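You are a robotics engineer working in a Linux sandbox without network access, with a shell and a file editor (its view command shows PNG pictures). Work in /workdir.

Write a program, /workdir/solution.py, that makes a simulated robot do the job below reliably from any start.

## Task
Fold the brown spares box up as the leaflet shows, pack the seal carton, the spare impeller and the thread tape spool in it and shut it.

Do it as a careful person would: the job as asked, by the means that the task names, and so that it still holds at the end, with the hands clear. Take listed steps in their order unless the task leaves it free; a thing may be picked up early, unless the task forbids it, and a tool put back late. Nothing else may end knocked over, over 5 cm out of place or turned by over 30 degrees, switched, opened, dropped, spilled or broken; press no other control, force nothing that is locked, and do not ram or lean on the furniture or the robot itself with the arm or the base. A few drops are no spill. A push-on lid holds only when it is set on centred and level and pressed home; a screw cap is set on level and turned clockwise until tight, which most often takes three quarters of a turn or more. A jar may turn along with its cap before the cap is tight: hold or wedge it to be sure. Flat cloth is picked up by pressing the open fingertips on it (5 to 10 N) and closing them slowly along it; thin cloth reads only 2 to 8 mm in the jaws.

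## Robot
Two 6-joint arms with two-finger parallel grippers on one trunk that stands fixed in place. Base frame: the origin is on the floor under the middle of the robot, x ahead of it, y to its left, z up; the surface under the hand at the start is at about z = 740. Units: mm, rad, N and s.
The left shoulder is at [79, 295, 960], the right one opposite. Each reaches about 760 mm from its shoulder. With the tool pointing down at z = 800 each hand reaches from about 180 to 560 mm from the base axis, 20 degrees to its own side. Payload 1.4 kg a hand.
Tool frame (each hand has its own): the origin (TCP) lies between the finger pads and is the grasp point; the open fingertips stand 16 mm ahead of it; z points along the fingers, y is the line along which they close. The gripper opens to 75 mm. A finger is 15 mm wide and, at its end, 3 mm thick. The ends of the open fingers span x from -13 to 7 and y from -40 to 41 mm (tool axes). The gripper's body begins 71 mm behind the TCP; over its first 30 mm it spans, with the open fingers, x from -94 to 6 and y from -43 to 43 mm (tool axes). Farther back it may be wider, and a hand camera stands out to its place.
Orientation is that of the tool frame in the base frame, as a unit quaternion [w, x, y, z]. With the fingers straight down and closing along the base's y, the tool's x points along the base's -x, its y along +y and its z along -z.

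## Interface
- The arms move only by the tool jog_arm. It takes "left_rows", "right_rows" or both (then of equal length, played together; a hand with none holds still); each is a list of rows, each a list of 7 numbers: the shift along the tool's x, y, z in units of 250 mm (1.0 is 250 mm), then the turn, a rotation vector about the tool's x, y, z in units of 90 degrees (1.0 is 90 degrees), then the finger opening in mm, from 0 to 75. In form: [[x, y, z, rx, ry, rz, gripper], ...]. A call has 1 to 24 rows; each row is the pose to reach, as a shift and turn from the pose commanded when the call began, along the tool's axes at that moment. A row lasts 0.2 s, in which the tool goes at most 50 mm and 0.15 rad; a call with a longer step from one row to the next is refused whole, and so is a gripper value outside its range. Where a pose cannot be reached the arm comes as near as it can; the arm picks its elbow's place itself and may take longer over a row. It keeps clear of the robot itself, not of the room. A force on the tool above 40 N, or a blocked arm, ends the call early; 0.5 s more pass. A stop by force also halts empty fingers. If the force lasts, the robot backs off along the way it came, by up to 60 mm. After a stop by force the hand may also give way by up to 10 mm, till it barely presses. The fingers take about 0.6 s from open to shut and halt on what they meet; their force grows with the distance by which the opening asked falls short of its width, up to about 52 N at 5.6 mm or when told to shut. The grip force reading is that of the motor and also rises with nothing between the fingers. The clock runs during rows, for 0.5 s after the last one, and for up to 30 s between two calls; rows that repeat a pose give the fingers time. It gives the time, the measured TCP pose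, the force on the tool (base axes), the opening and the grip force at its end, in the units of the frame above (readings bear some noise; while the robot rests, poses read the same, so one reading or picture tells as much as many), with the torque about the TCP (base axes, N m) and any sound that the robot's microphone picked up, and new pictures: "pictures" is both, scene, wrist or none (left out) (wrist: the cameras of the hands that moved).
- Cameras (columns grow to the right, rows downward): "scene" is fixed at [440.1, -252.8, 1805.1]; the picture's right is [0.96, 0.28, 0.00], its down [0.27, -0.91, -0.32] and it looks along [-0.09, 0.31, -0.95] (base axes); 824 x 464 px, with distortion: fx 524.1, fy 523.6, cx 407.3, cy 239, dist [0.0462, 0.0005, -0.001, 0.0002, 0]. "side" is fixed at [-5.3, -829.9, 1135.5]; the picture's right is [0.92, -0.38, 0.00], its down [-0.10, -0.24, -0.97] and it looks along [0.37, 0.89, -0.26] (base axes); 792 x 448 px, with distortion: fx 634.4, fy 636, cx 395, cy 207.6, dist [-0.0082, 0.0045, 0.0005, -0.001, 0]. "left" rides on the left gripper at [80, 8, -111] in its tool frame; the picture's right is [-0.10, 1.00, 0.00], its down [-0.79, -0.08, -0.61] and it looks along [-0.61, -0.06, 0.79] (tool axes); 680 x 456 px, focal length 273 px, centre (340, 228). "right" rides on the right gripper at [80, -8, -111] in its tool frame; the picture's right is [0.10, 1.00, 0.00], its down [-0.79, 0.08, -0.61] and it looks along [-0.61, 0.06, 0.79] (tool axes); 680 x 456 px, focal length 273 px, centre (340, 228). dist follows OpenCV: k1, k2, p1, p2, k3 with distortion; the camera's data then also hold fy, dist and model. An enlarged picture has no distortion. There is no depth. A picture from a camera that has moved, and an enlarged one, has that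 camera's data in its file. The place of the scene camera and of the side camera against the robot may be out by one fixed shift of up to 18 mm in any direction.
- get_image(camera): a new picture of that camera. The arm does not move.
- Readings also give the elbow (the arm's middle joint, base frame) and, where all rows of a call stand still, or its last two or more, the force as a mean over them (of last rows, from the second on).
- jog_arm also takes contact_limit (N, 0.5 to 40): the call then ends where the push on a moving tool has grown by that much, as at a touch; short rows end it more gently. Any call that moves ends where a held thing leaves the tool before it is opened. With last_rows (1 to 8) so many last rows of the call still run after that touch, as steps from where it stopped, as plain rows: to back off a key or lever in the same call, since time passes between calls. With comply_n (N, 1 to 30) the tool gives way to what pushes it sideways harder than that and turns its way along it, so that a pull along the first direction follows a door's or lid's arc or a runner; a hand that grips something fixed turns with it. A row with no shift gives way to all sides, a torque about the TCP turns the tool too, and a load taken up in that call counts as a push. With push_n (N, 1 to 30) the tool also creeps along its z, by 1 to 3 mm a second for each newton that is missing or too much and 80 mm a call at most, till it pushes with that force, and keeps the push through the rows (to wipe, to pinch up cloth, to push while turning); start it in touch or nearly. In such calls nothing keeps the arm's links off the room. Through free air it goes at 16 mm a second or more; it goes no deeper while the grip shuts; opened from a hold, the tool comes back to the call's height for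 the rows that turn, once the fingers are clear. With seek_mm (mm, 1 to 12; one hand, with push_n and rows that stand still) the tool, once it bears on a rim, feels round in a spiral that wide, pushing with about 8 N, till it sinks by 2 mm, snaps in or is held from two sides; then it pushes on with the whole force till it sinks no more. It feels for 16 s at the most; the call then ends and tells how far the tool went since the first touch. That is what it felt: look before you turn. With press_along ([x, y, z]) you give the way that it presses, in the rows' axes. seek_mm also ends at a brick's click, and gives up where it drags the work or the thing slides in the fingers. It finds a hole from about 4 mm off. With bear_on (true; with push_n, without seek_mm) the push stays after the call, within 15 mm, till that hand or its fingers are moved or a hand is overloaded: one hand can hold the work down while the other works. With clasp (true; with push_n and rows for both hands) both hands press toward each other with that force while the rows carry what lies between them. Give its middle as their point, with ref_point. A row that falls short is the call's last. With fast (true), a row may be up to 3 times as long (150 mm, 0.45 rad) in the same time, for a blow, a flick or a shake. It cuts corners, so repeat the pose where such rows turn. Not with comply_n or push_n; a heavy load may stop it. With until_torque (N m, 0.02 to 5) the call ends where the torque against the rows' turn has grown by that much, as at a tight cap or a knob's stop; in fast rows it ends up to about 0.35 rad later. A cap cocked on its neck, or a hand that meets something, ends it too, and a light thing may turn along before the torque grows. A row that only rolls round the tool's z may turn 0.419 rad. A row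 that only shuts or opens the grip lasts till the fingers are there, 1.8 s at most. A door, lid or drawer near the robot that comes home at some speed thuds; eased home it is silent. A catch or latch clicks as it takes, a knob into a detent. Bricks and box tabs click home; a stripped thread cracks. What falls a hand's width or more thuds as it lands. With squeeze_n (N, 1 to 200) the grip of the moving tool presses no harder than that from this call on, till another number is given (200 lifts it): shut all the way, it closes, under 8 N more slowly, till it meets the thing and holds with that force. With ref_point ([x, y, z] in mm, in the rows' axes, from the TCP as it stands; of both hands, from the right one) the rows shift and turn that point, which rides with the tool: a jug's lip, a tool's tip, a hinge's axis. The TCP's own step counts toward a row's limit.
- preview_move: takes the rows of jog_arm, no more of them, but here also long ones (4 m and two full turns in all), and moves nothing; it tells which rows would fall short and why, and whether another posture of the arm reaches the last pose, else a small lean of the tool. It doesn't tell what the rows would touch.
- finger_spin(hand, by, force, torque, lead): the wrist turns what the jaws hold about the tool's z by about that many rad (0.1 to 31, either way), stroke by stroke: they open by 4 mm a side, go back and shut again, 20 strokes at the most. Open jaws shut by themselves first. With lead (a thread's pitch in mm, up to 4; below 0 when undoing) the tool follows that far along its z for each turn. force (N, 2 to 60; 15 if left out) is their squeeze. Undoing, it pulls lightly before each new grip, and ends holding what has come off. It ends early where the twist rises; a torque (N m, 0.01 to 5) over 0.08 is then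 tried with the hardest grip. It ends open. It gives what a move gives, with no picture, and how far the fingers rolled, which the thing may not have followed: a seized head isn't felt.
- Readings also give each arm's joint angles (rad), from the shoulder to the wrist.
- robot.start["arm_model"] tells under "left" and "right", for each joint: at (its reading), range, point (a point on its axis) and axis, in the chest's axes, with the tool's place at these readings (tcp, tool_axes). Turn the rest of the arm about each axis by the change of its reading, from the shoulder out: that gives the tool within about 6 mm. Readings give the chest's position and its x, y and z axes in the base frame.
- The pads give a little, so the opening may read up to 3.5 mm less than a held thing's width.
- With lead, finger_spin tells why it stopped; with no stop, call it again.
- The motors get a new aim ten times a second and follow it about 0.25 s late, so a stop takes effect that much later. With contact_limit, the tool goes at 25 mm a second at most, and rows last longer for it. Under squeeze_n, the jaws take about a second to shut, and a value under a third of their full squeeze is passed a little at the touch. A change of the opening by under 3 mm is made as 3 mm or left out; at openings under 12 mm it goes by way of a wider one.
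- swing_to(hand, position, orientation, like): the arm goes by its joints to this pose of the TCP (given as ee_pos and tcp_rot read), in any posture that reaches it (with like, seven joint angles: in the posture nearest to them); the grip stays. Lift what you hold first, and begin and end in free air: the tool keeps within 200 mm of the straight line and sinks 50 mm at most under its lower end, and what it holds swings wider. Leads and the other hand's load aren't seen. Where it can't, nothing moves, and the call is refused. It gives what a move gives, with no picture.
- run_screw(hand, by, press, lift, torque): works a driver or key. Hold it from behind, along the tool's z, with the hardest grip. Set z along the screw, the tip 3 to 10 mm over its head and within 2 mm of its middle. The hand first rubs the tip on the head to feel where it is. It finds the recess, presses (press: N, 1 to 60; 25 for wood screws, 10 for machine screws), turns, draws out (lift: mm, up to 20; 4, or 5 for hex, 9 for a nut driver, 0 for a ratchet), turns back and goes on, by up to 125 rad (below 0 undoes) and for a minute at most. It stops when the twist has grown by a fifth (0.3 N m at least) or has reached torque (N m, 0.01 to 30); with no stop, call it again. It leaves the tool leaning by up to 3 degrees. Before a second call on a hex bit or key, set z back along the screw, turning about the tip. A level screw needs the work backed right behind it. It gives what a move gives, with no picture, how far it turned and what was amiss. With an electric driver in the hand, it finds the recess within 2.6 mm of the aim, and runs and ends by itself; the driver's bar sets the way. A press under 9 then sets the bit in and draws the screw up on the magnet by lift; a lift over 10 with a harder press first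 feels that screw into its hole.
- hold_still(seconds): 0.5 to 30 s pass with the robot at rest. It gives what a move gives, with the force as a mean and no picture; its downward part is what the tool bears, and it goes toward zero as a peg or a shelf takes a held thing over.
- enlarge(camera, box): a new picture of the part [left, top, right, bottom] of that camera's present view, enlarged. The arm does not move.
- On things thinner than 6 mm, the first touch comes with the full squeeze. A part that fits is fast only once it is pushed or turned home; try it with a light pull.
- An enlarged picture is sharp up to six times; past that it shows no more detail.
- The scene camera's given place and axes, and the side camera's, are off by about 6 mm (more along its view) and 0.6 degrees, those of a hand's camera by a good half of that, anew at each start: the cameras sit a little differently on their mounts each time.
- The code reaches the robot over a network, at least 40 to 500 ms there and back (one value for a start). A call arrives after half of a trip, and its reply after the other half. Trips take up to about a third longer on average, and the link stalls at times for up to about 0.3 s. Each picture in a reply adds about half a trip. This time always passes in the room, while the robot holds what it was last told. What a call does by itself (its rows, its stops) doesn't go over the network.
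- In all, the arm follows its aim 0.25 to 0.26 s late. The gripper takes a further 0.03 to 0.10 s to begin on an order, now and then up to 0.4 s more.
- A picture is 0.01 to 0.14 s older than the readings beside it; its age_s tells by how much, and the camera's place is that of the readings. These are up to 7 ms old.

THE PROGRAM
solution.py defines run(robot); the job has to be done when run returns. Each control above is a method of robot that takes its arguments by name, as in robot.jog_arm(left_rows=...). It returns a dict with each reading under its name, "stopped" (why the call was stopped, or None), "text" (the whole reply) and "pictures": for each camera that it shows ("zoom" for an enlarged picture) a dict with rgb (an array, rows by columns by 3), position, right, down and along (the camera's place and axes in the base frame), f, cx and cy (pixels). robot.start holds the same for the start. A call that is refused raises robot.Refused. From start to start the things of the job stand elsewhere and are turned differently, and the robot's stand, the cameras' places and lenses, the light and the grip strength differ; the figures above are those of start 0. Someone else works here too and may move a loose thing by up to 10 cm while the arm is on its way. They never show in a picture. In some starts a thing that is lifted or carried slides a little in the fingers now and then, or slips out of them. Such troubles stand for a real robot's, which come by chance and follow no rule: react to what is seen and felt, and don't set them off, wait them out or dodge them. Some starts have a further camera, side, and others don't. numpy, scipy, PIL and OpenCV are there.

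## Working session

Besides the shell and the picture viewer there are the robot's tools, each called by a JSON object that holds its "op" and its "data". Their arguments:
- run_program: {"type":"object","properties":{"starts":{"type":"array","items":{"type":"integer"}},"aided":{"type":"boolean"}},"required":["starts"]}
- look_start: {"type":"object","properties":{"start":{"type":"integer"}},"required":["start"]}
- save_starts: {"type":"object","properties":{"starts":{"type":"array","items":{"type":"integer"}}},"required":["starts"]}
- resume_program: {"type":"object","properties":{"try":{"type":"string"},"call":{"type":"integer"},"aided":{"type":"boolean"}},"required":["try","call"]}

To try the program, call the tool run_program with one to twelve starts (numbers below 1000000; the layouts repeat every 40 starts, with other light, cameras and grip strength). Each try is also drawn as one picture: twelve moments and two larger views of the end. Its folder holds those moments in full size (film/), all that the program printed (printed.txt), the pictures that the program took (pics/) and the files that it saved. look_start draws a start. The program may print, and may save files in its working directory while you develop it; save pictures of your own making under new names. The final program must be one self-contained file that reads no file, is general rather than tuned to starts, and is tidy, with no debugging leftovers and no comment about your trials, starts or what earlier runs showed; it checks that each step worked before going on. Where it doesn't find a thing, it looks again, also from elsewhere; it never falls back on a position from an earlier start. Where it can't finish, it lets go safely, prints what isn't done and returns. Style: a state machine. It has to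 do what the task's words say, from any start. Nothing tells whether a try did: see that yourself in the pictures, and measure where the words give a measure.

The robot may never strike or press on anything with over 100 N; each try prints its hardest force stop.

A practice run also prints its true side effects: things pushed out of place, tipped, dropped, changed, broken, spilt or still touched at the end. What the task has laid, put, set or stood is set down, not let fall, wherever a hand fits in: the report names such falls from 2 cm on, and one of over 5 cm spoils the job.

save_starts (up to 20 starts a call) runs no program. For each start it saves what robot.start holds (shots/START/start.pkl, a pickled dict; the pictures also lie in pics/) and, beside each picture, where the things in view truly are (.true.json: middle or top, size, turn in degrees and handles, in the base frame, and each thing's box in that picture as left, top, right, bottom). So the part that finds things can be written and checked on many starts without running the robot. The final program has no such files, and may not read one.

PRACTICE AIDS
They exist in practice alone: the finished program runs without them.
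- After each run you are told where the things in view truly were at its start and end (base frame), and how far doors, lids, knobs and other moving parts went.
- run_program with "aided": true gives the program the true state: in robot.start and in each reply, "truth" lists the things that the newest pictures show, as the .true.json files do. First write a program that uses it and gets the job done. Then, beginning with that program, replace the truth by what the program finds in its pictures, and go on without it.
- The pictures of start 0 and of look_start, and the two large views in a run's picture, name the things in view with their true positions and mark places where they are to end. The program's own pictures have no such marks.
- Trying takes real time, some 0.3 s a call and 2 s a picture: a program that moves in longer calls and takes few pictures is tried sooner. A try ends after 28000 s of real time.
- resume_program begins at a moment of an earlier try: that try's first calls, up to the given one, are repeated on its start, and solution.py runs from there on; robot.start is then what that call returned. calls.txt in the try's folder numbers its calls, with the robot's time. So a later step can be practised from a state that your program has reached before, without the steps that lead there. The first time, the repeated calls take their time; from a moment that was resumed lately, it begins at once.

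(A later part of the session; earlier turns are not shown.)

```bash
cd /workdir && sed -n 1,606p job.py
```

```text
from collections import Counter
from enum import Enum
from itertools import compress, islice, product
from scipy.ndimage import distance_transform_edt
from scipy.sparse import csr_matrix
from scipy.sparse.csgraph import dijkstra
from core import *
from sv import *

# ---------------------------------------------------------------- ways of laying a hand on the box
# A pose is the place of the fingertips and the tool's axes, in the box frame.

FLAT_WIDTH = {'L': 54.7, 'R': 54.7, 'F': 55, 'I': 52.6, 'flap': 46.1, 'LW': 46, 'RW': 46}


def sin(angle):
    return np.sin(rad(angle))


def cos(angle):
    return np.cos(rad(angle))


def heading(angle):
    return np.array([cos(angle), sin(angle), 0])


def ray(angle):
    return np.array([cos(angle), sin(angle)])


def between(a, b, step):
    """Values from after a up to b, no more than step apart."""
    return np.linspace(a, b, int(abs(b - a) / step) + 2)[1:]


def filled_in(path, count):
    """So many rows from each row of a table to the next."""
    return [row for a, b in zip(path, path[1:]) for row in np.linspace(a, b, count + 1)[1:]]


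def springs_back_to(angle):
    """Where a crease comes to rest after it was held at this angle."""
    return 0.635 * angle - 6


def gap_between(moving, fixed, shifts):
    """How far a convex shape in the plane stays from another one at each of its shifts; less than 0 where they overlap."""
    normals = ray(np.arange(0, 360, 15))
    return (shifts @ normals + (moving @ normals).min(0) - (fixed @ normals).max(0)).max(1)


class Way:
    """One way to do a step: its cost, its telling poses with their finger openings, and the panels it touches."""

    cost, hands, touches = 0, HANDS, ()
    grade = 0       # a way of a higher grade is less sure, and is taken only if no place near by allows a lower one
    rests = both_halves([(62, -50), (62, 50)])      # points that need the bench under them
    held = None     # how many of the poses are taken while the other hand holds the box
    outcomes = ()   # crease angles that it may leave behind when it goes wrong
    raised = [(0, 0, 1e4)]      # points of the panels that it moves toward the holding arm

    def keys(self):
        raise NotImplementedError


class Across(Way):
    """The jaws across the crease of a panel that lies flat: x runs outward from the crease, w up."""

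    SCOOP = -25     # the tilt with which the outer finger gets under a lifted edge

    def __init__(self, name, side, lean, along=0):
        _, point, out, _ = PANELS[name]
        self.name, self.width, self.out = name, FLAT_WIDTH[name], np.array([*out, 0.])
        self.axis = np.cross(self.out, Z)
        self.origin = np.array([*point, 6 * abs(sin(lean))]) + along * self.axis
        self.R = upright(side * self.axis, lean)
        self.outer = np.sign(self.R[:, 1] @ self.out)
        self.cost, self.touches, self.grade = 0.3 * abs(lean), (name,), int(abs(lean) > 20) + int(abs(lean) > 30)
        self.rests = Way.rests + [(self.origin + x * self.out + s * self.axis)[:2] for x in (0, self.width + 8) for s in (-40, 40)]
        self.outcomes = [{name: angle} for angle in (0, 20, 42, 65, 88)]
        self.label = (name, side, lean, along)

    def pose(self, x, w, tilt, y=0):
        """The point that lies y outward of the middle between the tips is at (x, w); the hand tilts inward."""
        R = turn(self.axis, rad(tilt)) @ self.R
        return self.origin + x * self.out + w * Z - y * self.outer * R[:, 1], R

    def polar(self, radius, angle):
        """The shut fingers lie along the panel."""
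        return self.pose(radius * cos(angle), CARD / 2 + radius * sin(angle), angle - 90)

    def scoop_keys(self):
        return [(self.pose(self.width + 14, 40, self.SCOOP, 16), 32), (self.pose(self.width - 8, 6, self.SCOOP, 16), 32)]


class Pinch(Across):
    """The inner finger holds the crease down while the outer one takes the edge up."""

    TILT = 44

    def keys(self):
        return [(self.pose(20, 30, -4), 75), (self.pose(20, 0, -4), 75), (self.pose(0, 3, Pinch.TILT, -26), 52),
                (self.pose(5, 45, 5, -37), 75)]


class Swing(Across):
    """The fingers take the lifted edge by its faces and turn it past upright."""

    FULL, FLAP, PART = 149, 124, 104

    def __init__(self, name, side, lean, top):
        super().__init__(name, side, lean)
        self.top, self.cost = top, self.cost + 22 * (top == self.PART)
        self.label += (top,)

    def viewing(self):
        return self.pose(-25, 85, 15)

    def keys(self):
        return [*self.scoop_keys(), *[(self.polar(self.width - 14, angle), 3) for angle in between(90, self.top, 35)],
                (self.polar(self.width + 15, 80), 40), (self.viewing(), 75)]


class Stand(Swing):
    """A pinch and then a swing."""

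    def keys(self):
        return Pinch.keys(self) + super().keys()


class Grasp(Way):
    """The fingers take a standing side, ear or wing by its faces from above."""

    GAP = 36

    def __init__(self, name, angles, flip, lean):
        self.name, self.angles, self.touches, self.cost = name, angles, (name, name[0]), 0.3 * abs(lean)
        up = np.array([1. if name[0] == 'R' else -1., 0, 0])
        u, v = {'': (123, 0), 'B': (123, 103), 'F': (123, -103), 'W': (108, 196)}[name[1:]]
        self.point = np.array([up[0] * u, v, CARD / 2])
        self.R = turn(Z, rad(lean)) @ np.array([flip * Y, np.cross(-up, flip * Y), -up]).T
        self.outcomes = [{name: angle} for angle in (-10, 20, 55, 87)]
        self.label = (name, flip, lean)

    def pose(self, back=0, **angles):
        R, t = panel_poses({**self.angles, **angles})[self.name]
        return R @ (self.point - back * self.R[:, 2]) + t, R @ self.R

    def keys(self):
        return [(self.pose(40), self.GAP), (self.pose(), self.GAP)]


class Handle(Grasp):
    """A side by which the box is slid. The shutting jaws may bring it up a little, but never leave it leaning inward."""

    def __init__(self, name, angles, flip, lean, rise):
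        super().__init__(name, {**angles, name: min(angles[name] + rise, 87)}, flip, lean)
        self.rise = max(self.angles[name] - angles[name], 0)
        self.GAP, self.cost = 36 + 1.2 * self.rise, self.cost + self.rise


def handles(names, angles):
    return [Handle(name, angles, flip, lean, rise) for name in names for flip in (1, -1) for lean in (-30, -15, 0, 15, 30, 45, -45)
            for rise in ((0, 11, 22) if angles[name] < 72 else (0,))]


class EarTurn(Grasp):
    """The jaws come down already turned a little; shutting them brings the ear there."""

    SIDE, FIRST, TOP = 87, 22, 148

    def __init__(self, name, angles, flip, lean):
        super().__init__(name, angles, flip, lean)
        outward = np.sign(self.point[1]) * Y
        if self.R[:, 0] @ outward > 0:      # the fingers' slanted edges face the side and may not come down on it
            self.point, self.hands = self.point + 6 * outward, HANDS * bool(self.R[:, 2] @ outward < .01)

    def at(self, angle, back=0):
        return self.pose(back, **{self.name[0]: self.SIDE, self.name: angle})

    def start(self):
        return min(self.angles[self.name] + self.FIRST, max(self.angles[self.name], 45))

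    def first(self, back=0):
        return self.pose(back, **{self.name: self.start()})

    def keys(self):
        turning = [(self.at(angle), 3) for angle in (60, 90, 120, self.TOP)]
        return [(self.first(40), 62), (self.first(), 62), *turning, (self.at(80, 40), 24)]


class Lift(Grasp):
    """A wing serves as the handle by which the lid and the back wall come off the bench."""

    TOP = 60

    def __init__(self, name, angles, flip, lean):
        super().__init__(name, angles, flip, lean)
        self.touches, self.outcomes = (name,), [{'B': angle} for angle in (0, 22, 45)]

    def keys(self):
        return super().keys() + [(self.pose(B=self.TOP), 3), (self.pose(40, B=springs_back_to(self.TOP)), self.GAP)]


class WallGrasp(Way):
    """The fingers take the finished front wall by its faces."""

    GAP, touches = 36, ('F', 'T', 'I', 'LF', 'RF')

    def __init__(self, u, flip, lean):
        self.tip, self.R, self.cost = np.array([u, -63, 38.]), upright(flip * X, lean), 0.2 * abs(lean)
        self.label = ('wall', u, flip, lean)

    def pose(self, back=0):
        return self.tip - back * self.R[:, 2], self.R

    def keys(self):
        return [(self.pose(45), self.GAP), (self.pose(), self.GAP)]


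def wall_grasps():
    return [WallGrasp(flip * u, flip, lean) for flip in (1, -1) for u in (0, 45) for lean in (-15, 0, 18, 33, 44)]


class Shut(Way):
    """The jaws straddle the lid's far crease. The rear finger pushes the lid over, the front one bends the flap inward."""

    # the angles of the back wall and of the lid, the hand's tilt toward the front, the opening
    RAISE = np.array([(88, 0, -35, 75), (90, 12, -40, 75)])
    CLOSE = np.array([(90, 12, -40, 75), (90, 12, -40, 56), (90, 12, -31, 46), (90, 12, -21, 34), (90, 13, -19, 32), (90, 44, 12, 32),
                      (89, 74, 40, 32), (90, 74, 25, 44), (90, 76, 5, 58), (90, 93, 0, 60)], float)
    REACH, touches, held = 31, ('lid', 'flap', 'LW', 'RW', 'F', 'T', 'I', 'LF', 'RF'), 4
    SHUT = dict(B=88, lid=94, flap=86)
    outcomes = [dict(B=wall, lid=lid, flap=72) for wall, lid in ((22, 0), (50, 0), (55, 20), (60, 45), (84, 62), (87, 80))] + [SHUT]

    def __init__(self, angles, side, lean, u):
        self.start, self.u, self.cost = (angles['B'], angles['lid'], -35, 75), u, 0.3 * abs(lean) + 0.1 * abs(u)
        self.R, self.lower = upright(side * X, lean), 6 * abs(sin(lean))
        self.rear = np.sign(self.R[1, 1])
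        self.raised = panel_points({**angles, 'B': 90, 'lid': 12}, self.touches[:4])
        slack = np.clip(.85 * angles['lid'] - 3, 0, 42) * np.array([-1, 1, 0, 0])       # a lid that is bent already keeps the wall back
        self.RAISE, self.CLOSE = self.RAISE + slack, self.CLOSE + slack * (np.arange(len(self.CLOSE)) < 5)[:, None]
        self.CLOSE[5, 1:3] += np.clip(angles['lid'] - 26, 0, 22)
        self.label = ('shut', side, lean, u)

    def at(self, wall, lid, tilt, gap, back=0):
        R, t = panel_poses({'B': wall, 'lid': lid})['lid']
        tool, slope = turn(X, rad(tilt)) @ self.R, turn(X, rad(max(wall + lid, 90 + tilt)))
        crease, up = R @ [self.u, 244.5, CARD / 2] + t, turn(X, rad(tilt))[:, 2]
        rear_tip = crease - slope @ [0, self.REACH, CARD / 2] + (self.lower + back) * up
        return rear_tip - self.rear * gap / 2 * tool[:, 1], tool

    def push(self, wall, lid, tilt, gap):
        """The force that turns the lid, and that which keeps the jaws from riding up over the crease."""
        return 1.2 * turn(X, rad(wall + lid))[:, 2] - np.interp(gap, [34, 46], [2.5, 0]) * turn(X, rad(tilt))[:, 2]

    def keys(self):
        return [(self.at(*self.start, 70), 75), *[(self.at(*k), k[3]) for k in (self.start, *self.CLOSE[[0, 4, 5, 6, 9]])],
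                (self.at(*self.CLOSE[-1], 60), 75)]


class PressShut(Shut):
    """The flap is in; the lid only has to go down."""

    def keys(self):
        return [(self.at(*self.CLOSE[-2], 50), 75), (self.at(*self.CLOSE[-1]), 60)]


class Hold(Way):
    """Both fingertips press the blank on the bench, somewhere along its middle line."""

    GAP = 70

    def __init__(self, v, direction, lean):
        self.tip = np.array([0, v, CARD + 6 * abs(sin(lean))])
        self.R, self.cost = upright(heading(direction), lean), 0.15 * abs(lean)
        self.rests = Way.rests + [(self.tip + y * self.R[:, 1])[:2] for y in (-45, 45)]
        self.label = ('hold', v, direction, lean)

    def pose(self, up=0):
        return self.tip + up * Z, self.R

    def keys(self):
        return [(self.pose(30), self.GAP), (self.pose(), self.GAP)]


def holds(*spots):
    return [Hold(v, direction, lean) for v in spots for direction in range(0, 360, 30) for lean in (-15, 0, 20, 36)]


class Roll(Across):
    """The front wall: it is raised by its inner wall, its top crease is broken, and its inner wall is rolled over."""

    # the wall's angle, that of both top creases together, the push inward and downward
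    RISE = np.array([(0, 65, 0, 0), (15, 58, 5, 1), (35, 45, 5, 2.5), (60, 30, 4, 3), (86, 15, 2.5, 4)])
    # the outer fingertip's height, the hand's tilt, the opening, the push inward and downward
    TUCK = np.array([(48, -40, 75, 3.5, 0), (48, -40, 50, 3, .5), (47, -20, 48, 2, 2), (43, 0, 46, 1, 3), (29, 0, 40, 0, 3.5), (9, 0, 36, 0, 3)])
    RAISED, FLAT, LOW, TOP, AGAIN = 48, 10, 22, 100, (85, 37)      # angles of the wall and of its top while the top crease is broken
    LOCKED = dict(F=89.6, T=81, I=98.4)

    def __init__(self, side, lean):
        super().__init__('F', side, lean)
        self.inner = Across('I', side, lean)
        self.touches = 'F', 'T', 'I', 'LF', 'RF'
        self.outcomes = [dict(zip('FTI', angles)) for angles in (
            (0, 0, 20), (25, 2, 22), (50, 2, 22), (22, 52, 20), (18, 75, 32), (50, 55, 25), (55, 60, 55))] + [self.LOCKED]

    def by_inner_wall(self, wall, bend, radius):
        """The jaws hold the inner wall, their tips so far from its crease."""
        tips = 55 * ray(wall) + 6.9 * ray(wall + min(bend / 2, 10)) + radius * ray(wall + bend) + [0, 1.5]
        return self.pose(*tips, wall + bend - 90)

    def deep(self, wall, top, back=0):
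        """The jaws hold the inner wall and the wall's top as one; their tips lie just short of the top crease."""
        return self.pose(*(55 * ray(wall) + (back + 1) * ray(wall + top) + [0, 1.5]), wall + top - 90)

    def behind(self, wall, off=0, back=0):
        """The jaws are wide open, the outer finger lies behind the wall's top."""
        tilt = np.interp(wall, [40, 80], [-25, self.TUCK[0, 1]])
        top = 55.5 * ray(wall) + 1.5 * ray(wall - 90) + [off, 1.5]
        tip = top - np.interp(wall, [25, 60], [6, 9]) * ray(max(wall, 90 + tilt)) + back * ray(90 + tilt)
        return self.pose(*tip, tilt, 37.5)

    def astride(self, height, tilt, gap):
        """The outer finger keeps the wall upright, the inner one bears on the inner wall."""
        return self.pose(2.5 + tilt / 40, height, tilt, gap / 2)

    def keys(self):
        return [*self.inner.scoop_keys(), (self.by_inner_wall(*self.RISE[-1, :2], 38), 3),
                (self.deep(self.RAISED, self.FLAT, 80), 75), (self.deep(self.LOW, self.TOP), 3), (self.deep(*self.AGAIN), 3),
                (self.behind(30, 10, 60), 75), (self.behind(30), 75),
                *[(self.astride(*k[:3]), k[2]) for k in self.TUCK[[0, 3]]], *[(self.astride(w, 0, 40), 40) for w in (7, 80)]]


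class Take:
    """The jaws round a part; the direction of the hand's camera is in the part's frame."""

    def __init__(self, direction, lean):
        self.direction, self.lean = direction, lean
        self.tip = 6 * abs(sin(lean)) * Z - 8 * sin(lean) * heading(direction)      # their low corners by the part's middle
        self.R = upright(heading(direction), lean)

< truncated lines 344-357 >
... self.fingers(part.width, 61), part.slot + self.SHIFTS
        final = np.clip(part.slot, self.WALLS[0] - shut.min((0, 1)), self.WALLS[1] - shut.max((0, 1)))
        moving = np.vstack([*self.fingers(self.gap - 4, 61), part.body[:, :2]])
        to_walls = np.minimum(spots + moving.min(0) - self.WALLS[0], self.WALLS[1] - spots - moving.max(0)).min(1)
        to_parts = np.min([to_walls] + [gap_between(shape, fixed, spots) for fixed in others
                                        for shape in (*self.fingers(self.gap, 24), part.body[:, :2])], 0)
        costs = 3 * (8 - to_walls).clip(0) + 2 * (6 - to_parts).clip(0) + 99 * (to_walls < 5)
        costs += .1 * np.abs(spots - final).sum(1)
        best = np.argmin(costs)
        self.spot, self.final = np.array([*spots[best], 0]), np.array([*final, 0])
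        self.cost = costs[best] + np.abs(final - part.slot) @ [1.2, .7] + .1 * abs(lean)
        self.grade = min(int(self.cost / 20), 2)
        self.fits = to_walls[best] >= 5 and abs(final[0] - part.slot[0]) < 2 and abs(final[1] - part.slot[1]) < 14
        self.label = (part.name, direction, lean, self.spot[:2], self.final[:2], round(to_walls[best], 1), round(to_parts[best], 1))

    def fingers(self, gap, height):
        """Each finger up to a height, as seen from above."""
        finger = (hand_points(gap)[:4 * len(FINGER)] - TIP * Z).reshape(2, -1, 3) @ self.take.R.T + self.take.tip + CARD * Z
        return finger[:, finger[0, :, 2] < height, :2]

    def pose(self, up=0, spot=None):
        return self.take.pose(self.spot if spot is None else spot, CARD + up - BENCH)

    def keys(self):
        return [(self.pose(self.ABOVE), self.gap), (self.pose(), self.gap)]


def place_frames(places):
    """Rotations and shifts of box frames from rows of x, y and yaw."""
    c, s, zero = np.cos(places[:, 2]), np.sin(places[:, 2]), np.zeros(len(places))
    return np.stack([c, -s, zero, s, c, zero, zero, zero, zero + 1], -1).reshape(-1, 3, 3), np.c_[places[:, :2], zero + BENCH]


# ---------------------------------------------------------------- where to do a step

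class Planner:
    """Finds a hand and a way for a step, a place for the box at which there is one, and a route to that place."""

    AXES = np.arange(220, 680, 20), np.arange(-380, 580, 20), rad(np.arange(0, 360, 10))
    CORNER, VOXEL, VOXELS = np.array([-100, -800, BENCH]), 8, (140, 200, 48)
    LEVER = np.array([1, 1, 170])       # a turn of one radian counts as so many millimetres

    def __init__(self, rig, scout):
        self.rig, self.belief, self.scout = rig, rig.belief, scout
        self.resting = {hand: arm.chain.surface(arm.chain.solve(*rig.REST[hand]), 75, KEPT_CLEAR) for hand, arm in rig.arms.items()}
        self.field = self.things = None
        self.chosen, self.failed = [], []       # hands with their ways
        self.barred = []                        # places to which no hand can slide the box from where it is

    def note_failure(self):
        self.failed, self.chosen = self.failed + self.chosen, []

    def failures(self, hand, way):
        """How often much the same way has gone wrong."""
        return sum(hand == h and np.linalg.norm(way.tips[0] - w.tips[0]) < 25 and np.trace(way.turns[0].T @ w.turns[0]) > 2.98 for h, w in self.failed)

    def voxels(self, points):
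        cells = np.clip((points - self.CORNER) / self.VOXEL + .5, 0, np.array(self.VOXELS) - 1).astype(int)
        return tuple(np.moveaxis(cells, -1, 0))

    def map_room(self):
        """Maps how far each point lies from the robot's trunk and from the things on the bench."""
        empty, self.things = np.ones(self.VOXELS, bool), cKDTree(np.vstack([self.CORNER, *self.rig.obstacles.values()]))
        empty[self.voxels(self.things.data)] = False
        points = np.moveaxis(np.indices(self.VOXELS), 0, -1) * self.VOXEL + self.CORNER
        self.field = np.minimum(distance_transform_edt(empty) * self.VOXEL, trunk_distance(points))

    def room(self, points, places):
        """How far points that go with the box stay from all else."""
        R, t = place_frames(places)
        return self.field[self.voxels(points @ R.transpose(0, 2, 1) + t[:, None])].min(1)

    def on_bench(self, places, points):
        """How far points that go with the box stay within the bench's near edges."""
        R, t = place_frames(places)
        return ((R[:, :2, :2] @ np.transpose(points)).min(2) + t[:, :2] - self.scout.bench[0]).min(1)

    def free(self, places):
        """How much room the box has at these places; too little where it would not lie safely on the bench."""
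        points = panel_points(self.belief.angles())
        points = np.vstack([points[::60], outline_of(points), outline_of(points[points[:, 2] < 12], 20)])
        return np.minimum(self.on_bench(places, PANELS['base'][3] + PANELS['B'][3]) + 46, self.room(points, places))

    def clear_of_box(self, ways):
        """Those ways in which the hand keeps off the panels that it is not to touch."""
        angles, trees, kept = self.belief.angles(), {}, []
        for way in ways:
            if way.touches not in trees:
                points = panel_points(angles, [name for name in NAMES if name not in way.touches])
                trees[way.touches] = cKDTree(np.vstack([points[points[:, 2] > 12], [0, 0, 1e4]]))
            poses, way.gaps = zip(*way.keys())
            way.tips, way.turns = map(np.array, zip(*poses))
            hands = np.array([(hand_points(gap) - TIP * Z) @ R.T + tip for (tip, R), gap in zip(poses, way.gaps)])
            way.points, way.while_held = hands.reshape(-1, 3), hands[:way.held].reshape(-1, 3)
            room = trees[way.touches].query(way.points, distance_upper_bound=20)[0].min()
            if room > 6 and hands[:, -len(HAND_BODY):, 2].min() > 10:
                way.penalty = way.cost + 20 - min(room, 20)
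                heights = way.points[:, 2]
                way.outline = np.vstack([outline_of(way.points[heights < top]) for top in (heights.min() + 25, 125, 999)
                                         if top > heights.min()])
                kept.append(way)
        return kept

    def pair(self, ways, holding):
        """Notes for each way which holds leave it room."""
        for way in ways:
            tree = cKDTree(way.while_held)
            way.holds = np.array([tree.query(hold.points[::3], distance_upper_bound=30)[0].min() > 22 for hold in holding], bool)

    def joints(self, hand, way, places):
        R, t = place_frames(places)
        q, slack = self.rig.arms[hand].chain.inverse(way.tips @ R.transpose(0, 2, 1) + t[:, None], R[:, None] @ way.turns,
                                                     self.belief.offsets(hand))
        return q, slack.min(1)

    def reaches(self, hand, ways, places, wanted):
        """For each way and place, whether the hand gets there."""
        good = np.zeros((len(ways), len(places)), bool)
        for row, way in zip(good, ways):
            allowed = hand in way.hands and self.failures(hand, way) < 2
            left = np.flatnonzero(allowed & (self.on_bench(places, way.rests) > 100 * wanted - 5))
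            left = left[self.joints(hand, way, places[left])[1] > wanted]
            row[left] = self.room(way.outline, places[left]) > 8 + 70 * wanted
        return good

    def ranked(self, hand, ways, place, avoid, wanted):
        """The ways that this hand can take at a place, the best first, each with its worth and the arm's joints."""
        trees = self.things, cKDTree(avoid)
        tried = [(way, *self.joints(hand, way, place)) for way, good in zip(ways, self.reaches(hand, ways, place, wanted)) if good[0]]
        tried = [(min(100 * slack[0], 30) - way.penalty - 15 * self.failures(hand, way), way, q[0]) for way, q, slack in tried]
        for worth, way, q in sorted(tried, key=lambda entry: -entry[0])[:20]:
            room = min(self.rig.clearance(hand, k, gap, trees, False) for k, gap in zip(q, way.gaps))
            if room > 8 + 70 * wanted + 6 * self.failures(hand, way):
                yield worth + min(room - 30, 0), way, q

    def at(self, place, ways, holding, wanted):
        """The working hand, its way and the other hand's hold; or None."""
        place, choices = np.atleast_2d(place), []
        (R,), (t,) = place_frames(place)
        for hand in HANDS:
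            for worth, way, q in islice(self.ranked(hand, ways, place, self.resting[other(hand)], wanted), 3):
                if not holding:
                    choices.append((worth, hand, way, None))
                    continue
                swept = np.vstack([self.rig.arms[hand].chain.surface(k, gap, KEPT_CLEAR) for k, gap in zip(q[:way.held], way.gaps)])
                raised, holder = cKDTree(way.raised @ R.T + t), self.rig.arms[other(hand)].chain
                fitting = ((min(worth, hold_worth), hand, way, hold)
                           for hold_worth, hold, k in self.ranked(other(hand), list(compress(holding, way.holds)), place, swept, wanted)
                           if raised.query(holder.surface(k[-1], 10), distance_upper_bound=20)[0].min() > 14)
                choices += islice(fitting, 3)
        return max(choices, key=lambda choice: choice[0])[1:] if choices else None

    def change(self, start, goal):
        change = goal - start
        change[..., 2] = (change[..., 2] + np.pi) % (2 * np.pi) - np.pi
        return change

    def standing_sides(self):
        return [name for name in 'LR' if self.belief.angles()[name] > 48]

    def routes(self):
        """The cost of sliding the box to each place of a grid, and each one's forerunner. Only a side can turn it."""
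        here, turns = self.belief.x[Belief.BOX], (-1, 0, 1) if self.standing_sides() else (0,)
        self.grid = np.stack(np.meshgrid(*self.AXES, indexing='ij'), -1).reshape(-1, 3) + [0, 0, here[2]]
        room, shape = self.free(self.grid), [len(axis) for axis in self.AXES]
        reached = np.min([np.linalg.norm(self.grid[:, :2] - arm.chain.foot[:2], axis=1) for arm in self.rig.arms.values()], 0) < 640
        distance = np.linalg.norm(self.change(here, self.grid) * self.LEVER, axis=1)
        usable = reached & (room >= np.minimum(self.free(here[None])[0] + distance / 8 - 4, 14))
        for place in self.barred:
            usable &= np.linalg.norm(self.change(self.grid, place) * self.LEVER, axis=1) > 24
        cells, index = np.indices(shape).reshape(3, -1).T, np.arange(len(room))
        near = np.flatnonzero(usable & (distance < 45) & np.isin((cells[:, 2] + 1) % shape[2] - 1, turns))
        links = [(np.full(len(near), len(room)), near, distance[near] + 1)]
        for step in product((-1, 0, 1), (-1, 0, 1), turns):
            to = np.ravel_multi_index((cells + step).T, shape, mode=('clip', 'clip', 'wrap'))
            keep = usable & usable[to] & (to != index)
            length = np.linalg.norm(self.change(self.grid[keep], self.grid[to[keep]]) * self.LEVER, axis=1)
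            links.append((index[keep], to[keep], length * np.interp(room[to[keep]], [10, 35], [3, 1])))
        source, target, cost = map(np.concatenate, zip(*links))
        graph = csr_matrix((cost, (source, target)), (len(room) + 1,) * 2)
        cost, before = dijkstra(graph, indices=len(room), return_predecessors=True)
        return np.where(room > 16, cost[:-1], np.inf), before

    def station(self, ways, holding, wanted, farthest=np.inf):
        """A route to the nearest place at which one of the ways can be taken, or None."""
        cost, before = self.routes()
        order = np.argsort(cost)[:(cost < farthest).sum()]
        failed = np.full((1, 3), 1e4)
        for cells in np.array_split(order, len(order) // 1000 + 1):
            good = np.zeros(len(cells), bool)
            for hand in HANDS:
                works = self.reaches(hand, ways, self.grid[cells], wanted)
                left = np.flatnonzero(works.any(0))
                if holding:
                    held = self.reaches(other(hand), holding, self.grid[cells[left]], wanted)
                    works[:, left] &= np.array([way.holds for way in ways]) @ held
                good |= works.any(0)
            for cell in cells[good]:
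                if len(failed) > 60 or np.linalg.norm(self.change(self.grid[cell], failed) * self.LEVER, axis=1).min() < 38:
                    continue
                if self.at(self.grid[cell], ways, holding, wanted):
                    route = [cell]
                    while before[route[0]] < len(self.grid):
                        route.insert(0, before[route[0]])
                    return list(self.grid[route])
                failed = np.vstack([failed, self.grid[cell]])
        return None

    def surest(self, ways, holding):
        """The ways up to the lowest grade for which a place is near enough."""
        for grade in sorted({way.grade for way in ways})[:-1]:
            surer = [way for way in ways if way.grade <= grade]
            if self.station(surer, holding, .16, 420):
                return surer
        return ways

    def path(self, goal):
        """Places on the straight way from where the box is to the goal."""
        start = self.belief.x[Belief.BOX]
        change = self.change(start, goal)
        return start + np.linspace(0, 1, int(np.linalg.norm(change * self.LEVER) / 14) + 2)[:, None] * change

    def carrier(self, route):
        """The farthest place of a route to which one hand can slide the box, with that hand and its hold; or None."""
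        angles, changes = self.belief.angles(), self.change(self.belief.x[Belief.BOX], np.array(route)) * self.LEVER
        by_side = handles(self.standing_sides(), angles)
        if np.linalg.norm(changes[-1]) < 3:
            holding = []
        elif not by_side or len(self.barred) > 3 and angles['F'] < 80 and abs(changes[0, 2]) < 3:
            holding, route = self.clear_of_box(holds(25)), route[:1] if by_side else route
        else:
            holding = self.clear_of_box(by_side)
        for goal in route[::-1]:
            path = self.path(goal)
            room = self.free(path)
            if goal is not route[0] and room.min() < min(room[0] - 5, 12):
                continue
            tried = [(hand, way, *self.joints(hand, way, path)) for hand in HANDS for way in holding]
            tried = [(way.penalty + 15 * self.failures(hand, way) - min(100 * slack.min(), 30), hand, way, q) for hand, way, q, slack in tried
                     if slack.min() > .08 and self.room(way.outline, path).min() > 13]
            for _, hand, way, q in sorted(tried, key=lambda entry: entry[0])[:12]:
                trees = self.things, cKDTree(self.resting[other(hand)])
                if min(self.rig.clearance(hand, k, way.GAP, trees, False) for k in q[::3, 1]) > 12:
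                    self.chosen = [(hand, way)]
                    return goal, hand, way
        self.barred.append(route[0])
        return None


# ---------------------------------------------------------------- the steps
```

```bash
cd /workdir && sed -n 344,358p job.py; echo ......; sed -n 769,1120p job.py
```

```text
    def pose(self, place, up=0):
        return turn(Z, place[2]) @ self.tip + [*place[:2], BENCH + up], turn(Z, place[2]) @ self.R


class Put(Way):
    """A part is lowered where it and the fingers have the most room, and is then edged over the floor toward its slot."""

    WALLS = np.array([(-85, -58), (85, 63)])
    SHIFTS = np.mgrid[-10:11:2, -24:25:2].reshape(2, -1).T
    ABOVE, touches = 73, ('L', 'R', 'F', 'T', 'I', 'LF', 'RF', 'LB', 'RB')

    def __init__(self, part, direction, lean, hands, others):
        self.take, self.hands, self.gap = Take(direction, lean), hands, part.width + 8
        shut, spots = self.fingers(part.width, 61), part.slot + self.SHIFTS
        final = np.clip(part.slot, self.WALLS[0] - shut.min((0, 1)), self.WALLS[1] - shut.max((0, 1)))
......


class Folder:
    """The steps that are done on the box."""

    def __init__(self, rig, scout):
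        self.rig, self.belief, self.scout, self.planner = rig, rig.belief, scout, Planner(rig, scout)
        self.carrier = Carrier(rig, scout, self.planner)
        self.outcomes = ()
        self.tight = []     # sides that may be in a wing's way

    def note(self, *args, **options):
        pass

    def leg(self, pose, **options):
        R, t = self.belief.box()
        return dict(tip=R @ pose[0] + t, R=R @ pose[1], **options)

    def local(self, point):
        R, t = self.belief.box()
        return (point - t) @ R

    def miss(self, hand, pose):
        """How far the fingertips are from a pose, in the box frame."""
        return self.local(self.rig.tip(hand)[0]) - pose[0]

    def insist(self, hand, pose, direction):
        """Pushes harder along a direction of the box frame while a crease holds the fingertips back; gives by how much."""
        force, extra = self.rig.arms[hand].force, 0
        for _ in range(4):
            short = -self.miss(hand, pose) @ direction
            if short < 1.5 or extra > 3.5:
                break
            extra = min(extra + .3 + .2 * short, 4)
            self.rig.move(hand, dict(force=force + extra * self.belief.box()[0] @ direction, rows=2), dict())
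        return extra

    def approach(self, hand, pose, grip):
        """Goes to a pose by the box and looks at it from there."""
        self.rig.travel(hand, **self.leg(pose), grip=grip)
        before = self.belief.x[Belief.BOX].copy()
        self.check(hand)
        if np.linalg.norm(self.planner.change(before, self.belief.x[Belief.BOX]) * Planner.LEVER) > 22:
            raise Trouble('the box has been moved')

    def check(self, hand, guesses=({},)):
        if not self.belief.explain([self.rig.glance(hand)], guesses):
            raise Trouble('the box does not look as expected')

    def has_card(self, hand):
        return 1 < self.rig.arms[hand].gap < 5

    def prepare(self, ways, holding=()):
        """Chooses how to do a step, having first slid the box to where it can be done."""
        planner, self.outcomes = self.planner, ()
        planner.chosen, planner.barred = [], []
        wanted, all_ways, holding = len(holding), planner.clear_of_box(ways), planner.clear_of_box(holding)
        if not all_ways or wanted and not holding:
            raise Trouble('the box leaves the hand no room')
        planner.pair(all_ways, holding)
        for count in range(18):
            self.scout.spot_parts(self.rig.overview())
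            planner.map_room()
            ways = planner.surest(all_ways, holding) if count % 6 == 0 else ways
            here, margins = self.belief.x[Belief.BOX], (.07, .14, .22) if count else (.12,)
            choice = next(filter(None, (planner.at(here, ways, holding, margin) for margin in margins)), None)
            if choice:
                self.note('plan', choice[0], choice[1].label, choice[2] and choice[2].label)
                self.rig.park(other(choice[0]))
                self.outcomes = choice[1].outcomes
                planner.chosen = [(hand, way) for hand, way in zip((choice[0], other(choice[0])), choice[1:]) if way]
                return choice
            route = planner.station(ways, holding, .22) or planner.station(ways, holding, .14)
            if not route and self.carrier.clear_away():
                continue
            route = route or planner.station(ways, holding, .09)
            if route and (slide := planner.carrier(route)):
                self.slide(*slide)
                planner.barred = []
            elif not route and planner.failed:
                planner.failed = []
            elif not route:
                break
        raise Trouble('there is no place at which the hands reach the box')

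    def slide(self, goal, hand, way):
        """Slides the box over the bench: by a standing side, or under two fingertips while it is flat."""
        rig, by_side = self.rig, isinstance(way, Grasp)
        self.note('slide', hand, way.label, goal[:2], deg(goal[2]))
        self.rig.park(other(hand))
        if by_side:
            self.approach(hand, way.pose(40), way.GAP)
            way.angles[way.name] = 87 if way.angles['F'] > 80 else min(self.belief.angles()[way.name] + way.rise, 87)
            rig.move(hand, self.leg(way.pose(), step=10), dict(grip=0, rows=5))
            if not self.has_card(hand):
                raise Trouble('the side is not between the fingers')
        else:
            self.hold(hand, way, 5)
        rows, path = [], self.planner.path(goal)
        force = 0 * Z if by_side else 2 * unit([*(path[-1] - path[0])[:2], 0]) - 5 * Z
        for place in path[1:]:
            self.belief.x[Belief.BOX] = place
            rows += rig.line(hand, **self.leg(way.pose()), force=force)
        rig.play(hand, rows)
        if by_side:
            rig.move(hand, dict(rows=2), dict(grip=way.GAP - 6, rows=4), self.leg(way.pose(45)), dict(grip=75, rows=2))
            self.belief.box_nudged(way.rise / 2, way.rise / 8)
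        else:
            rig.move(hand, dict(rows=2), dict(force=-2 * Z, rows=4))
            self.let_go(hand, way)
        self.measure(hand)

    def ease_out(self, name):
        hand, way, _ = self.prepare(handles([name], self.belief.angles()))
        self.slide(self.belief.x[Belief.BOX].copy(), hand, way)

    def hold(self, hand, way, press=12):
        self.approach(hand, way.pose(30), way.GAP)
        self.rig.move(hand, self.leg(way.pose(6)), self.leg(way.pose(-2), step=3))
        self.rig.move(hand, self.leg(way.pose(), force=-press * Z))
        self.belief.box_nudged(4, 1)

    def let_go(self, hand, way):
        self.rig.move(hand, dict(force=0 * Z), self.leg(way.pose(30)))
        self.belief.box_nudged(3, 1)

    def measure(self, hand, spread=8, otherwise=(), **expected):
        """Looks how far the creases stand after a step that may also have nudged the box."""
        self.belief.expect(spread, **expected)
        self.belief.box_nudged()
        self.check(hand, [{}, *otherwise])
        self.note(' seen', {n: f'{self.belief.angles()[n]:.0f}+-{self.belief.spread(n):.1f}' for n in expected}, truth=True)

    def pinch(self, hand, way):
        """Lifts the edge of a flat panel so that it stays off the bench."""
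        rig, arm, width, tilt = self.rig, self.rig.arms[hand], way.width, -4
        gap = width + 7
        middle = width + 4.5 - gap / 2

        def tilting_moment():
            moment = arm.moment - np.cross(TIP * arm.pose[1][:, 2] / 1000, arm.felt)
            return -moment @ self.belief.box()[0] @ way.axis

        def rolled(tilt):
            pose = way.pose(middle - gap / 2, 3, tilt, -gap / 2)
            return self.leg(pose, force=-7 / max(np.hypot(*pose[1][:2, 2]), .44) * Z, point=-way.outer * gap / 2 * Y)

        self.approach(hand, way.pose(middle, 30, tilt), 75)
        rig.move(hand, self.leg(way.pose(middle, 8, tilt), grip=gap, rows=3), self.leg(way.pose(middle, -1.5, tilt), step=3))
        rig.move(hand, self.leg(way.pose(middle, 1, tilt), force=-16 * Z))
        for count in range(16):     # until both fingertips bear
            outer_bears = tilting_moment() <= -.004 * gap
            if count and not outer_bears:
                break
            tilt += .5 if outer_bears else -2
            rig.move(hand, self.leg(way.pose(middle, 1, tilt), rows=2))
        moments = [tilting_moment()]  # dev
        tilt -= .5 * (tilting_moment() > .1)
        rig.move(hand, self.leg(way.pose(middle, 1, tilt), rows=2))
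        moments += [tilting_moment()]  # dev
        rig.move(hand, dict(grip=width - 10, rows=8), squeeze_n=9 * arm.eased)      # less than makes the inner finger slide
        moments += [tilting_moment()]  # dev
        gap, middle = arm.gap, (self.local(rig.tip(hand)[0]) - way.origin) @ way.out - 2
        gaps, level = [gap], tilt  # dev
        for goal, step in ((6, 1.2), (20, 3), (32, 3), (Pinch.TILT, 4)):
            if arm.gap < width - 8:
                break
            rig.move(hand, *map(rolled, between(tilt, goal, step)))
            tilt = goal
            gaps.append(arm.gap)  # dev
        else:
            rig.dwell(6)
        self.note('pinched', way.label[1:3], way.name, level, count, round(arm.eased, 2), *moments, gaps, truth=True)
        if tilt > 20:
            rig.move(hand, *map(rolled, between(tilt, 20, 5)))
        arm.grip = arm.gap
        rig.move(hand, dict(grip=75, force=0 * Z, rows=3), self.leg(way.pose(middle - gap / 2, 25, min(tilt, 15), -37)),
                 self.leg(way.pose(5, 45, 5, -37)), squeeze_n=200)
        likely = np.interp(tilt, [20, 32, Pinch.TILT], [0, 7, 18])
        self.measure(hand, 5, [{way.name: 18 * (likely < 10)}], **{way.name: likely})

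    def scoop(self, hand, way):
        """Gets the outer finger under a lifted edge and shuts the jaws; gives how far from the crease the tips are."""
        rig, tilt, angle = self.rig, way.SCOOP, self.belief.angles()[way.name]
        edge_x, edge_w = way.width * cos(angle), way.width * sin(angle)
        depth = min((edge_w - 5) / cos(tilt), 20)
        x, w, radius = edge_x + depth * sin(tilt), edge_w - depth * cos(tilt), way.width - depth

        def outer_tip(x, w, **options):
            return self.leg(way.pose(x, w, tilt, 16), **options)

        self.approach(hand, way.pose(x + 22, edge_w + 20, tilt, 16), 32)
        rig.move(hand, outer_tip(x + 10, w + 4, step=8), outer_tip(x + 6, w, step=4))
        rig.settle(hand, 1.5)
        rig.move(hand, outer_tip(x - 1, w, step=3))
        rig.settle(hand)
        rig.move(hand, dict(grip=4, rows=4), dict(), squeeze_n=10)
        rig.move(hand, self.leg(way.polar(radius - 1, 90 + tilt), step=4), dict(grip=0), dict(rows=2), squeeze_n=200)
        return radius

    def swing(self, hand, way):
        """Takes a lifted panel by its faces and bends it so far that it stays nearly upright."""
        rig, radius = self.rig, self.scoop(hand, way)
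        top = way.top if way.width - radius > 10 else 75       # a shallow hold only serves to raise the edge further
        angle, held = 90 + way.SCOOP, self.has_card(hand)
        if held:
            rig.move(hand, *[self.leg(way.polar(radius, a), force=-np.interp(a, [100, 130], [3, 6]) * Z)
                             for a in between(angle, top, 4)])
            rig.dwell(12 if top > 120 else 5)
            self.note(' held', way.width - radius, hand=hand, truth=True)
            angle = max(springs_back_to(top), angle)
            rig.move(hand, *[self.leg(way.polar(radius, a), force=0 * Z) for a in between(top, angle, 4)])
        rig.move(hand, dict(grip=24, rows=4), self.leg(way.polar(way.width + 15, angle)), self.leg(way.viewing(), grip=75))
        if held and way.name in 'LR' and top == way.FULL:      # the ears have rubbed on the walls beside them
            self.belief.expect(4, **{way.name + ear: -11 for ear in 'FB'})
        self.measure(hand, 6, [{way.name: a} for a in (0, 20, 40, 62)], **{way.name: springs_back_to(top) if held else 20})
        return held and top == way.top

    def lift_edge(self, hand, way):
        for _ in range(6):
            if way.width * sin(self.belief.angles()[way.name]) > 12.5:
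                return
            self.pinch(hand, way)
        raise Trouble(f'the edge of panel {way.name} does not come up')

    def stand(self, names):
        """Stands up whichever of these panels is handiest; the first side may only be raised enough to turn the box by."""
        angles, tops = self.belief.angles(), [Swing.FULL] + [Swing.PART] * (not self.planner.standing_sides())
        hand, way, _ = self.prepare([(Swing if angles[name] > 17 else Stand)(name, side, lean, top) for name in names
                                     for side in (1, -1) for lean in (-12, 0, 12, 25, 35)
                                     for top in ([Swing.FLAP] if name == 'flap' else tops)])
        for _ in range(3):
            self.lift_edge(hand, way)
            if self.swing(hand, way):
                return
            if self.belief.angles()[way.name] < 20:     # the finger has pushed at the edge instead of getting under it
                self.pinch(hand, way)

    def lift_inner_wall(self):
        hand, way, _ = self.prepare([Pinch('I', side, lean) for side in (1, -1) for lean in (-12, 0, 12, 25, 35)])
        self.lift_edge(hand, way)

    def turn_an_ear(self, names):
        angles = self.belief.angles()
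        spots = [150, 205] + ([-85, -150] if angles['I'] < 5 else [100])
        hand, way, hold = self.prepare([EarTurn(name, angles, flip, lean) for name in names for flip in (1, -1)
                                        for lean in (-12, 0, 12)], holds(*spots))
        self.rig.park(hand)
        self.hold(other(hand), hold)
        self.turn_ear(hand, way)
        self.let_go(other(hand), hold)

    def turn_ear(self, hand, way):
        rig, side = self.rig, way.name[0]
        self.approach(hand, way.first(40), 62)
        way.angles = self.belief.angles()
        start, rest = way.start(), springs_back_to(way.TOP)
        rig.move(hand, self.leg(way.first(), step=10), dict(grip=0, rows=7))
        rig.move(hand, self.leg(way.at(start), rows=2), *[self.leg(way.at(a)) for a in between(start, way.TOP, 5)])
        self.rig.dwell(12)
        self.note(' turned', hand=hand, truth=True)
        blocked = np.linalg.norm(self.miss(hand, way.at(way.TOP))) > 6
        rig.move(hand, *[self.leg(way.at(a)) for a in between(way.TOP, rest, 5)])
        rig.move(hand, dict(grip=24, rows=4), self.leg(way.at(rest, 40)), dict(grip=75, rows=2))
        self.measure(hand, 3, **{way.name: rest - 15 * blocked, side: way.SIDE})
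        if blocked:
            self.planner.note_failure()

    def raise_wall(self, hand, way):
        rig, radius, inward = self.rig, self.scoop(hand, way.inner), self.belief.box()[0] @ Y
        if not self.has_card(hand):
            raise Trouble('the inner wall is not between the fingers')
        rig.move(hand, *[self.leg(way.by_inner_wall(*k[:2], radius), force=k[2] * inward - k[3] * Z) for k in filled_in(way.RISE, 5)])
        self.note(' rise', hand=hand, truth=True)
        self.insist(hand, way.by_inner_wall(*way.RISE[-1, :2], radius), Y)
        rig.dwell(7)
        self.note(' risen', hand=hand, truth=True)
        rig.move(hand, dict(force=0 * Z, rows=3), *[self.leg(way.by_inner_wall(wall, 20, radius)) for wall in between(85, way.RAISED, 6)])
        rig.move(hand, dict(grip=30, rows=4), self.leg(way.by_inner_wall(way.RAISED, 20, 72), step=12),
                 self.leg(way.deep(way.RAISED, way.FLAT, 80), grip=75, rows=3))
        self.belief.expect(1.5, T=2)
        self.measure(hand, 5, F=way.RAISED, I=26)

    def break_top(self, hand, way):
        """With the jaws nearly in line with the wall, their depth does not hang on how the creases stand."""
        rig, wall, Rb = self.rig, np.clip(self.belief.angles()['F'], 45, 58), self.belief.box()[0]
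        self.approach(hand, way.deep(wall, way.FLAT, 80), 75)
        pose, deeper = way.deep(wall, way.FLAT), 0
        for count in range(4):      # the closing jaws may ride up on the bent inner wall
            rig.move(hand, dict(grip=30 if count else 75, rows=3), self.leg(way.deep(wall, way.FLAT, -deeper), step=10))
            rig.settle(hand)
            rig.move(hand, dict(grip=4, rows=8), dict(rows=2), dict(grip=0), dict(rows=2))
            short = -self.miss(hand, pose) @ pose[1][:, 2]
            self.note(' deep', deeper, short, self.miss(hand, pose), hand=hand, truth=True)
            if -1 < short < 1.5:
                break
            deeper = np.clip(deeper + .6 * (short - .3), -3, 4)

        def legs(*path):
            return [self.leg(way.deep(w, t), force=outward * Rb @ (sin(w) * way.out - cos(w) * Z) - down * Z)
                    for w, t, outward, down in filled_in(path, 10)]

        broken, steep = (way.LOW, way.TOP, 6, 0), (*way.AGAIN, -3, 3)
        rig.move(hand, *legs((wall, way.FLAT, 2, 0), ((wall + way.LOW) / 2, 55, 6, 0), broken))
        if np.linalg.norm(self.miss(hand, way.deep(way.LOW, way.TOP))) > 25:
            raise Trouble('the top of the front wall does not bend')
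        rig.dwell(10)
        self.note(' top', hand=hand, truth=True)
        rig.move(hand, *legs(broken, (60, 60, -3, 1.5), steep))     # a push on a wall that leans far out would tip the box
        self.insist(hand, way.deep(*way.AGAIN), Y)
        rig.dwell(9)
        self.note(' again', hand=hand, truth=True)
        rig.move(hand, *legs(steep, (way.RAISED, 55, 0, 0)), dict(grip=36, rows=4), self.leg(way.deep(way.RAISED, 60, 80)),
                 dict(grip=75, rows=2))
        self.measure(hand, 5, F=way.RAISED, T=52, I=15)

    def tuck(self, hand, way):
        """Rolls the inner wall over and squeezes it against the front wall until its tabs click into their slots."""
        rig, self.rig.clicks = self.rig, 0
        self.approach(hand, way.behind(self.belief.angles()['F'], 10, 60), 75)
        wall, inward = self.belief.angles()['F'], self.belief.box()[0] @ Y
        rig.move(hand, self.leg(way.behind(wall, 10), step=10))
        rig.settle(hand, 2)
        rig.move(hand, self.leg(way.behind(wall), step=4), *[
            self.leg(way.behind(a), force=min(1 + (a - wall) / 10, way.TUCK[0, 3]) * inward) for a in between(wall, 90, 5)])
        stiff = 1 + self.insist(hand, way.behind(90), Y) / way.TUCK[0, 3]
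        self.note(' up', stiff, self.miss(hand, way.behind(90)), hand=hand, truth=True)
        for stage in zip(way.TUCK, way.TUCK[1:]):
            rig.move(hand, *[self.leg(way.astride(*k[:3]), grip=k[2], force=stiff * (k[3] * inward - k[4] * Z)) for k in filled_in(stage, 6)])
        self.note(' roll', self.miss(hand, way.astride(*way.TUCK[-1, :3])), hand=hand, truth=True)
        self.clamp(hand, way)

    def clamp(self, hand, way):
        """Squeezes the inner wall over its slots. A light hold, pressed down, then slips and drags the tabs in."""
        rig = self.rig
        rig.move(hand, self.leg(way.astride(9, 0, 12), grip=12, force=0 * Z, rows=10), dict(rows=2))
        self.note(' clamp', hand=hand, truth=True)
        for squeeze in (12, 18):
            if rig.clicks:
                break
            rig.move(hand, dict(grip=15, rows=3), self.leg(way.astride(16, 0, 12), rows=3), squeeze_n=200)
            rig.move(hand, dict(grip=0, rows=7), squeeze_n=squeeze)
            for push in (16, 22, 26, 29, 32):
                if not rig.clicks:
                    rig.move(hand, dict(force=-push * Z), dict(rows=4))
            self.note(' drag', squeeze, rig.arms[hand].force[2], hand=hand, truth=True)
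            rig.move(hand, dict(force=0 * Z))
        rig.move(hand, self.leg(way.pose(-3.5, 12, 0), grip=40 if rig.clicks else 75, rows=5), self.leg(way.pose(-3.5, 80, 0), step=10),
                 dict(grip=75, rows=2), squeeze_n=200)
        self.measure(hand, 1 if rig.clicks else 8, way.outcomes[-5:], **way.LOCKED)

    def roll(self):
```

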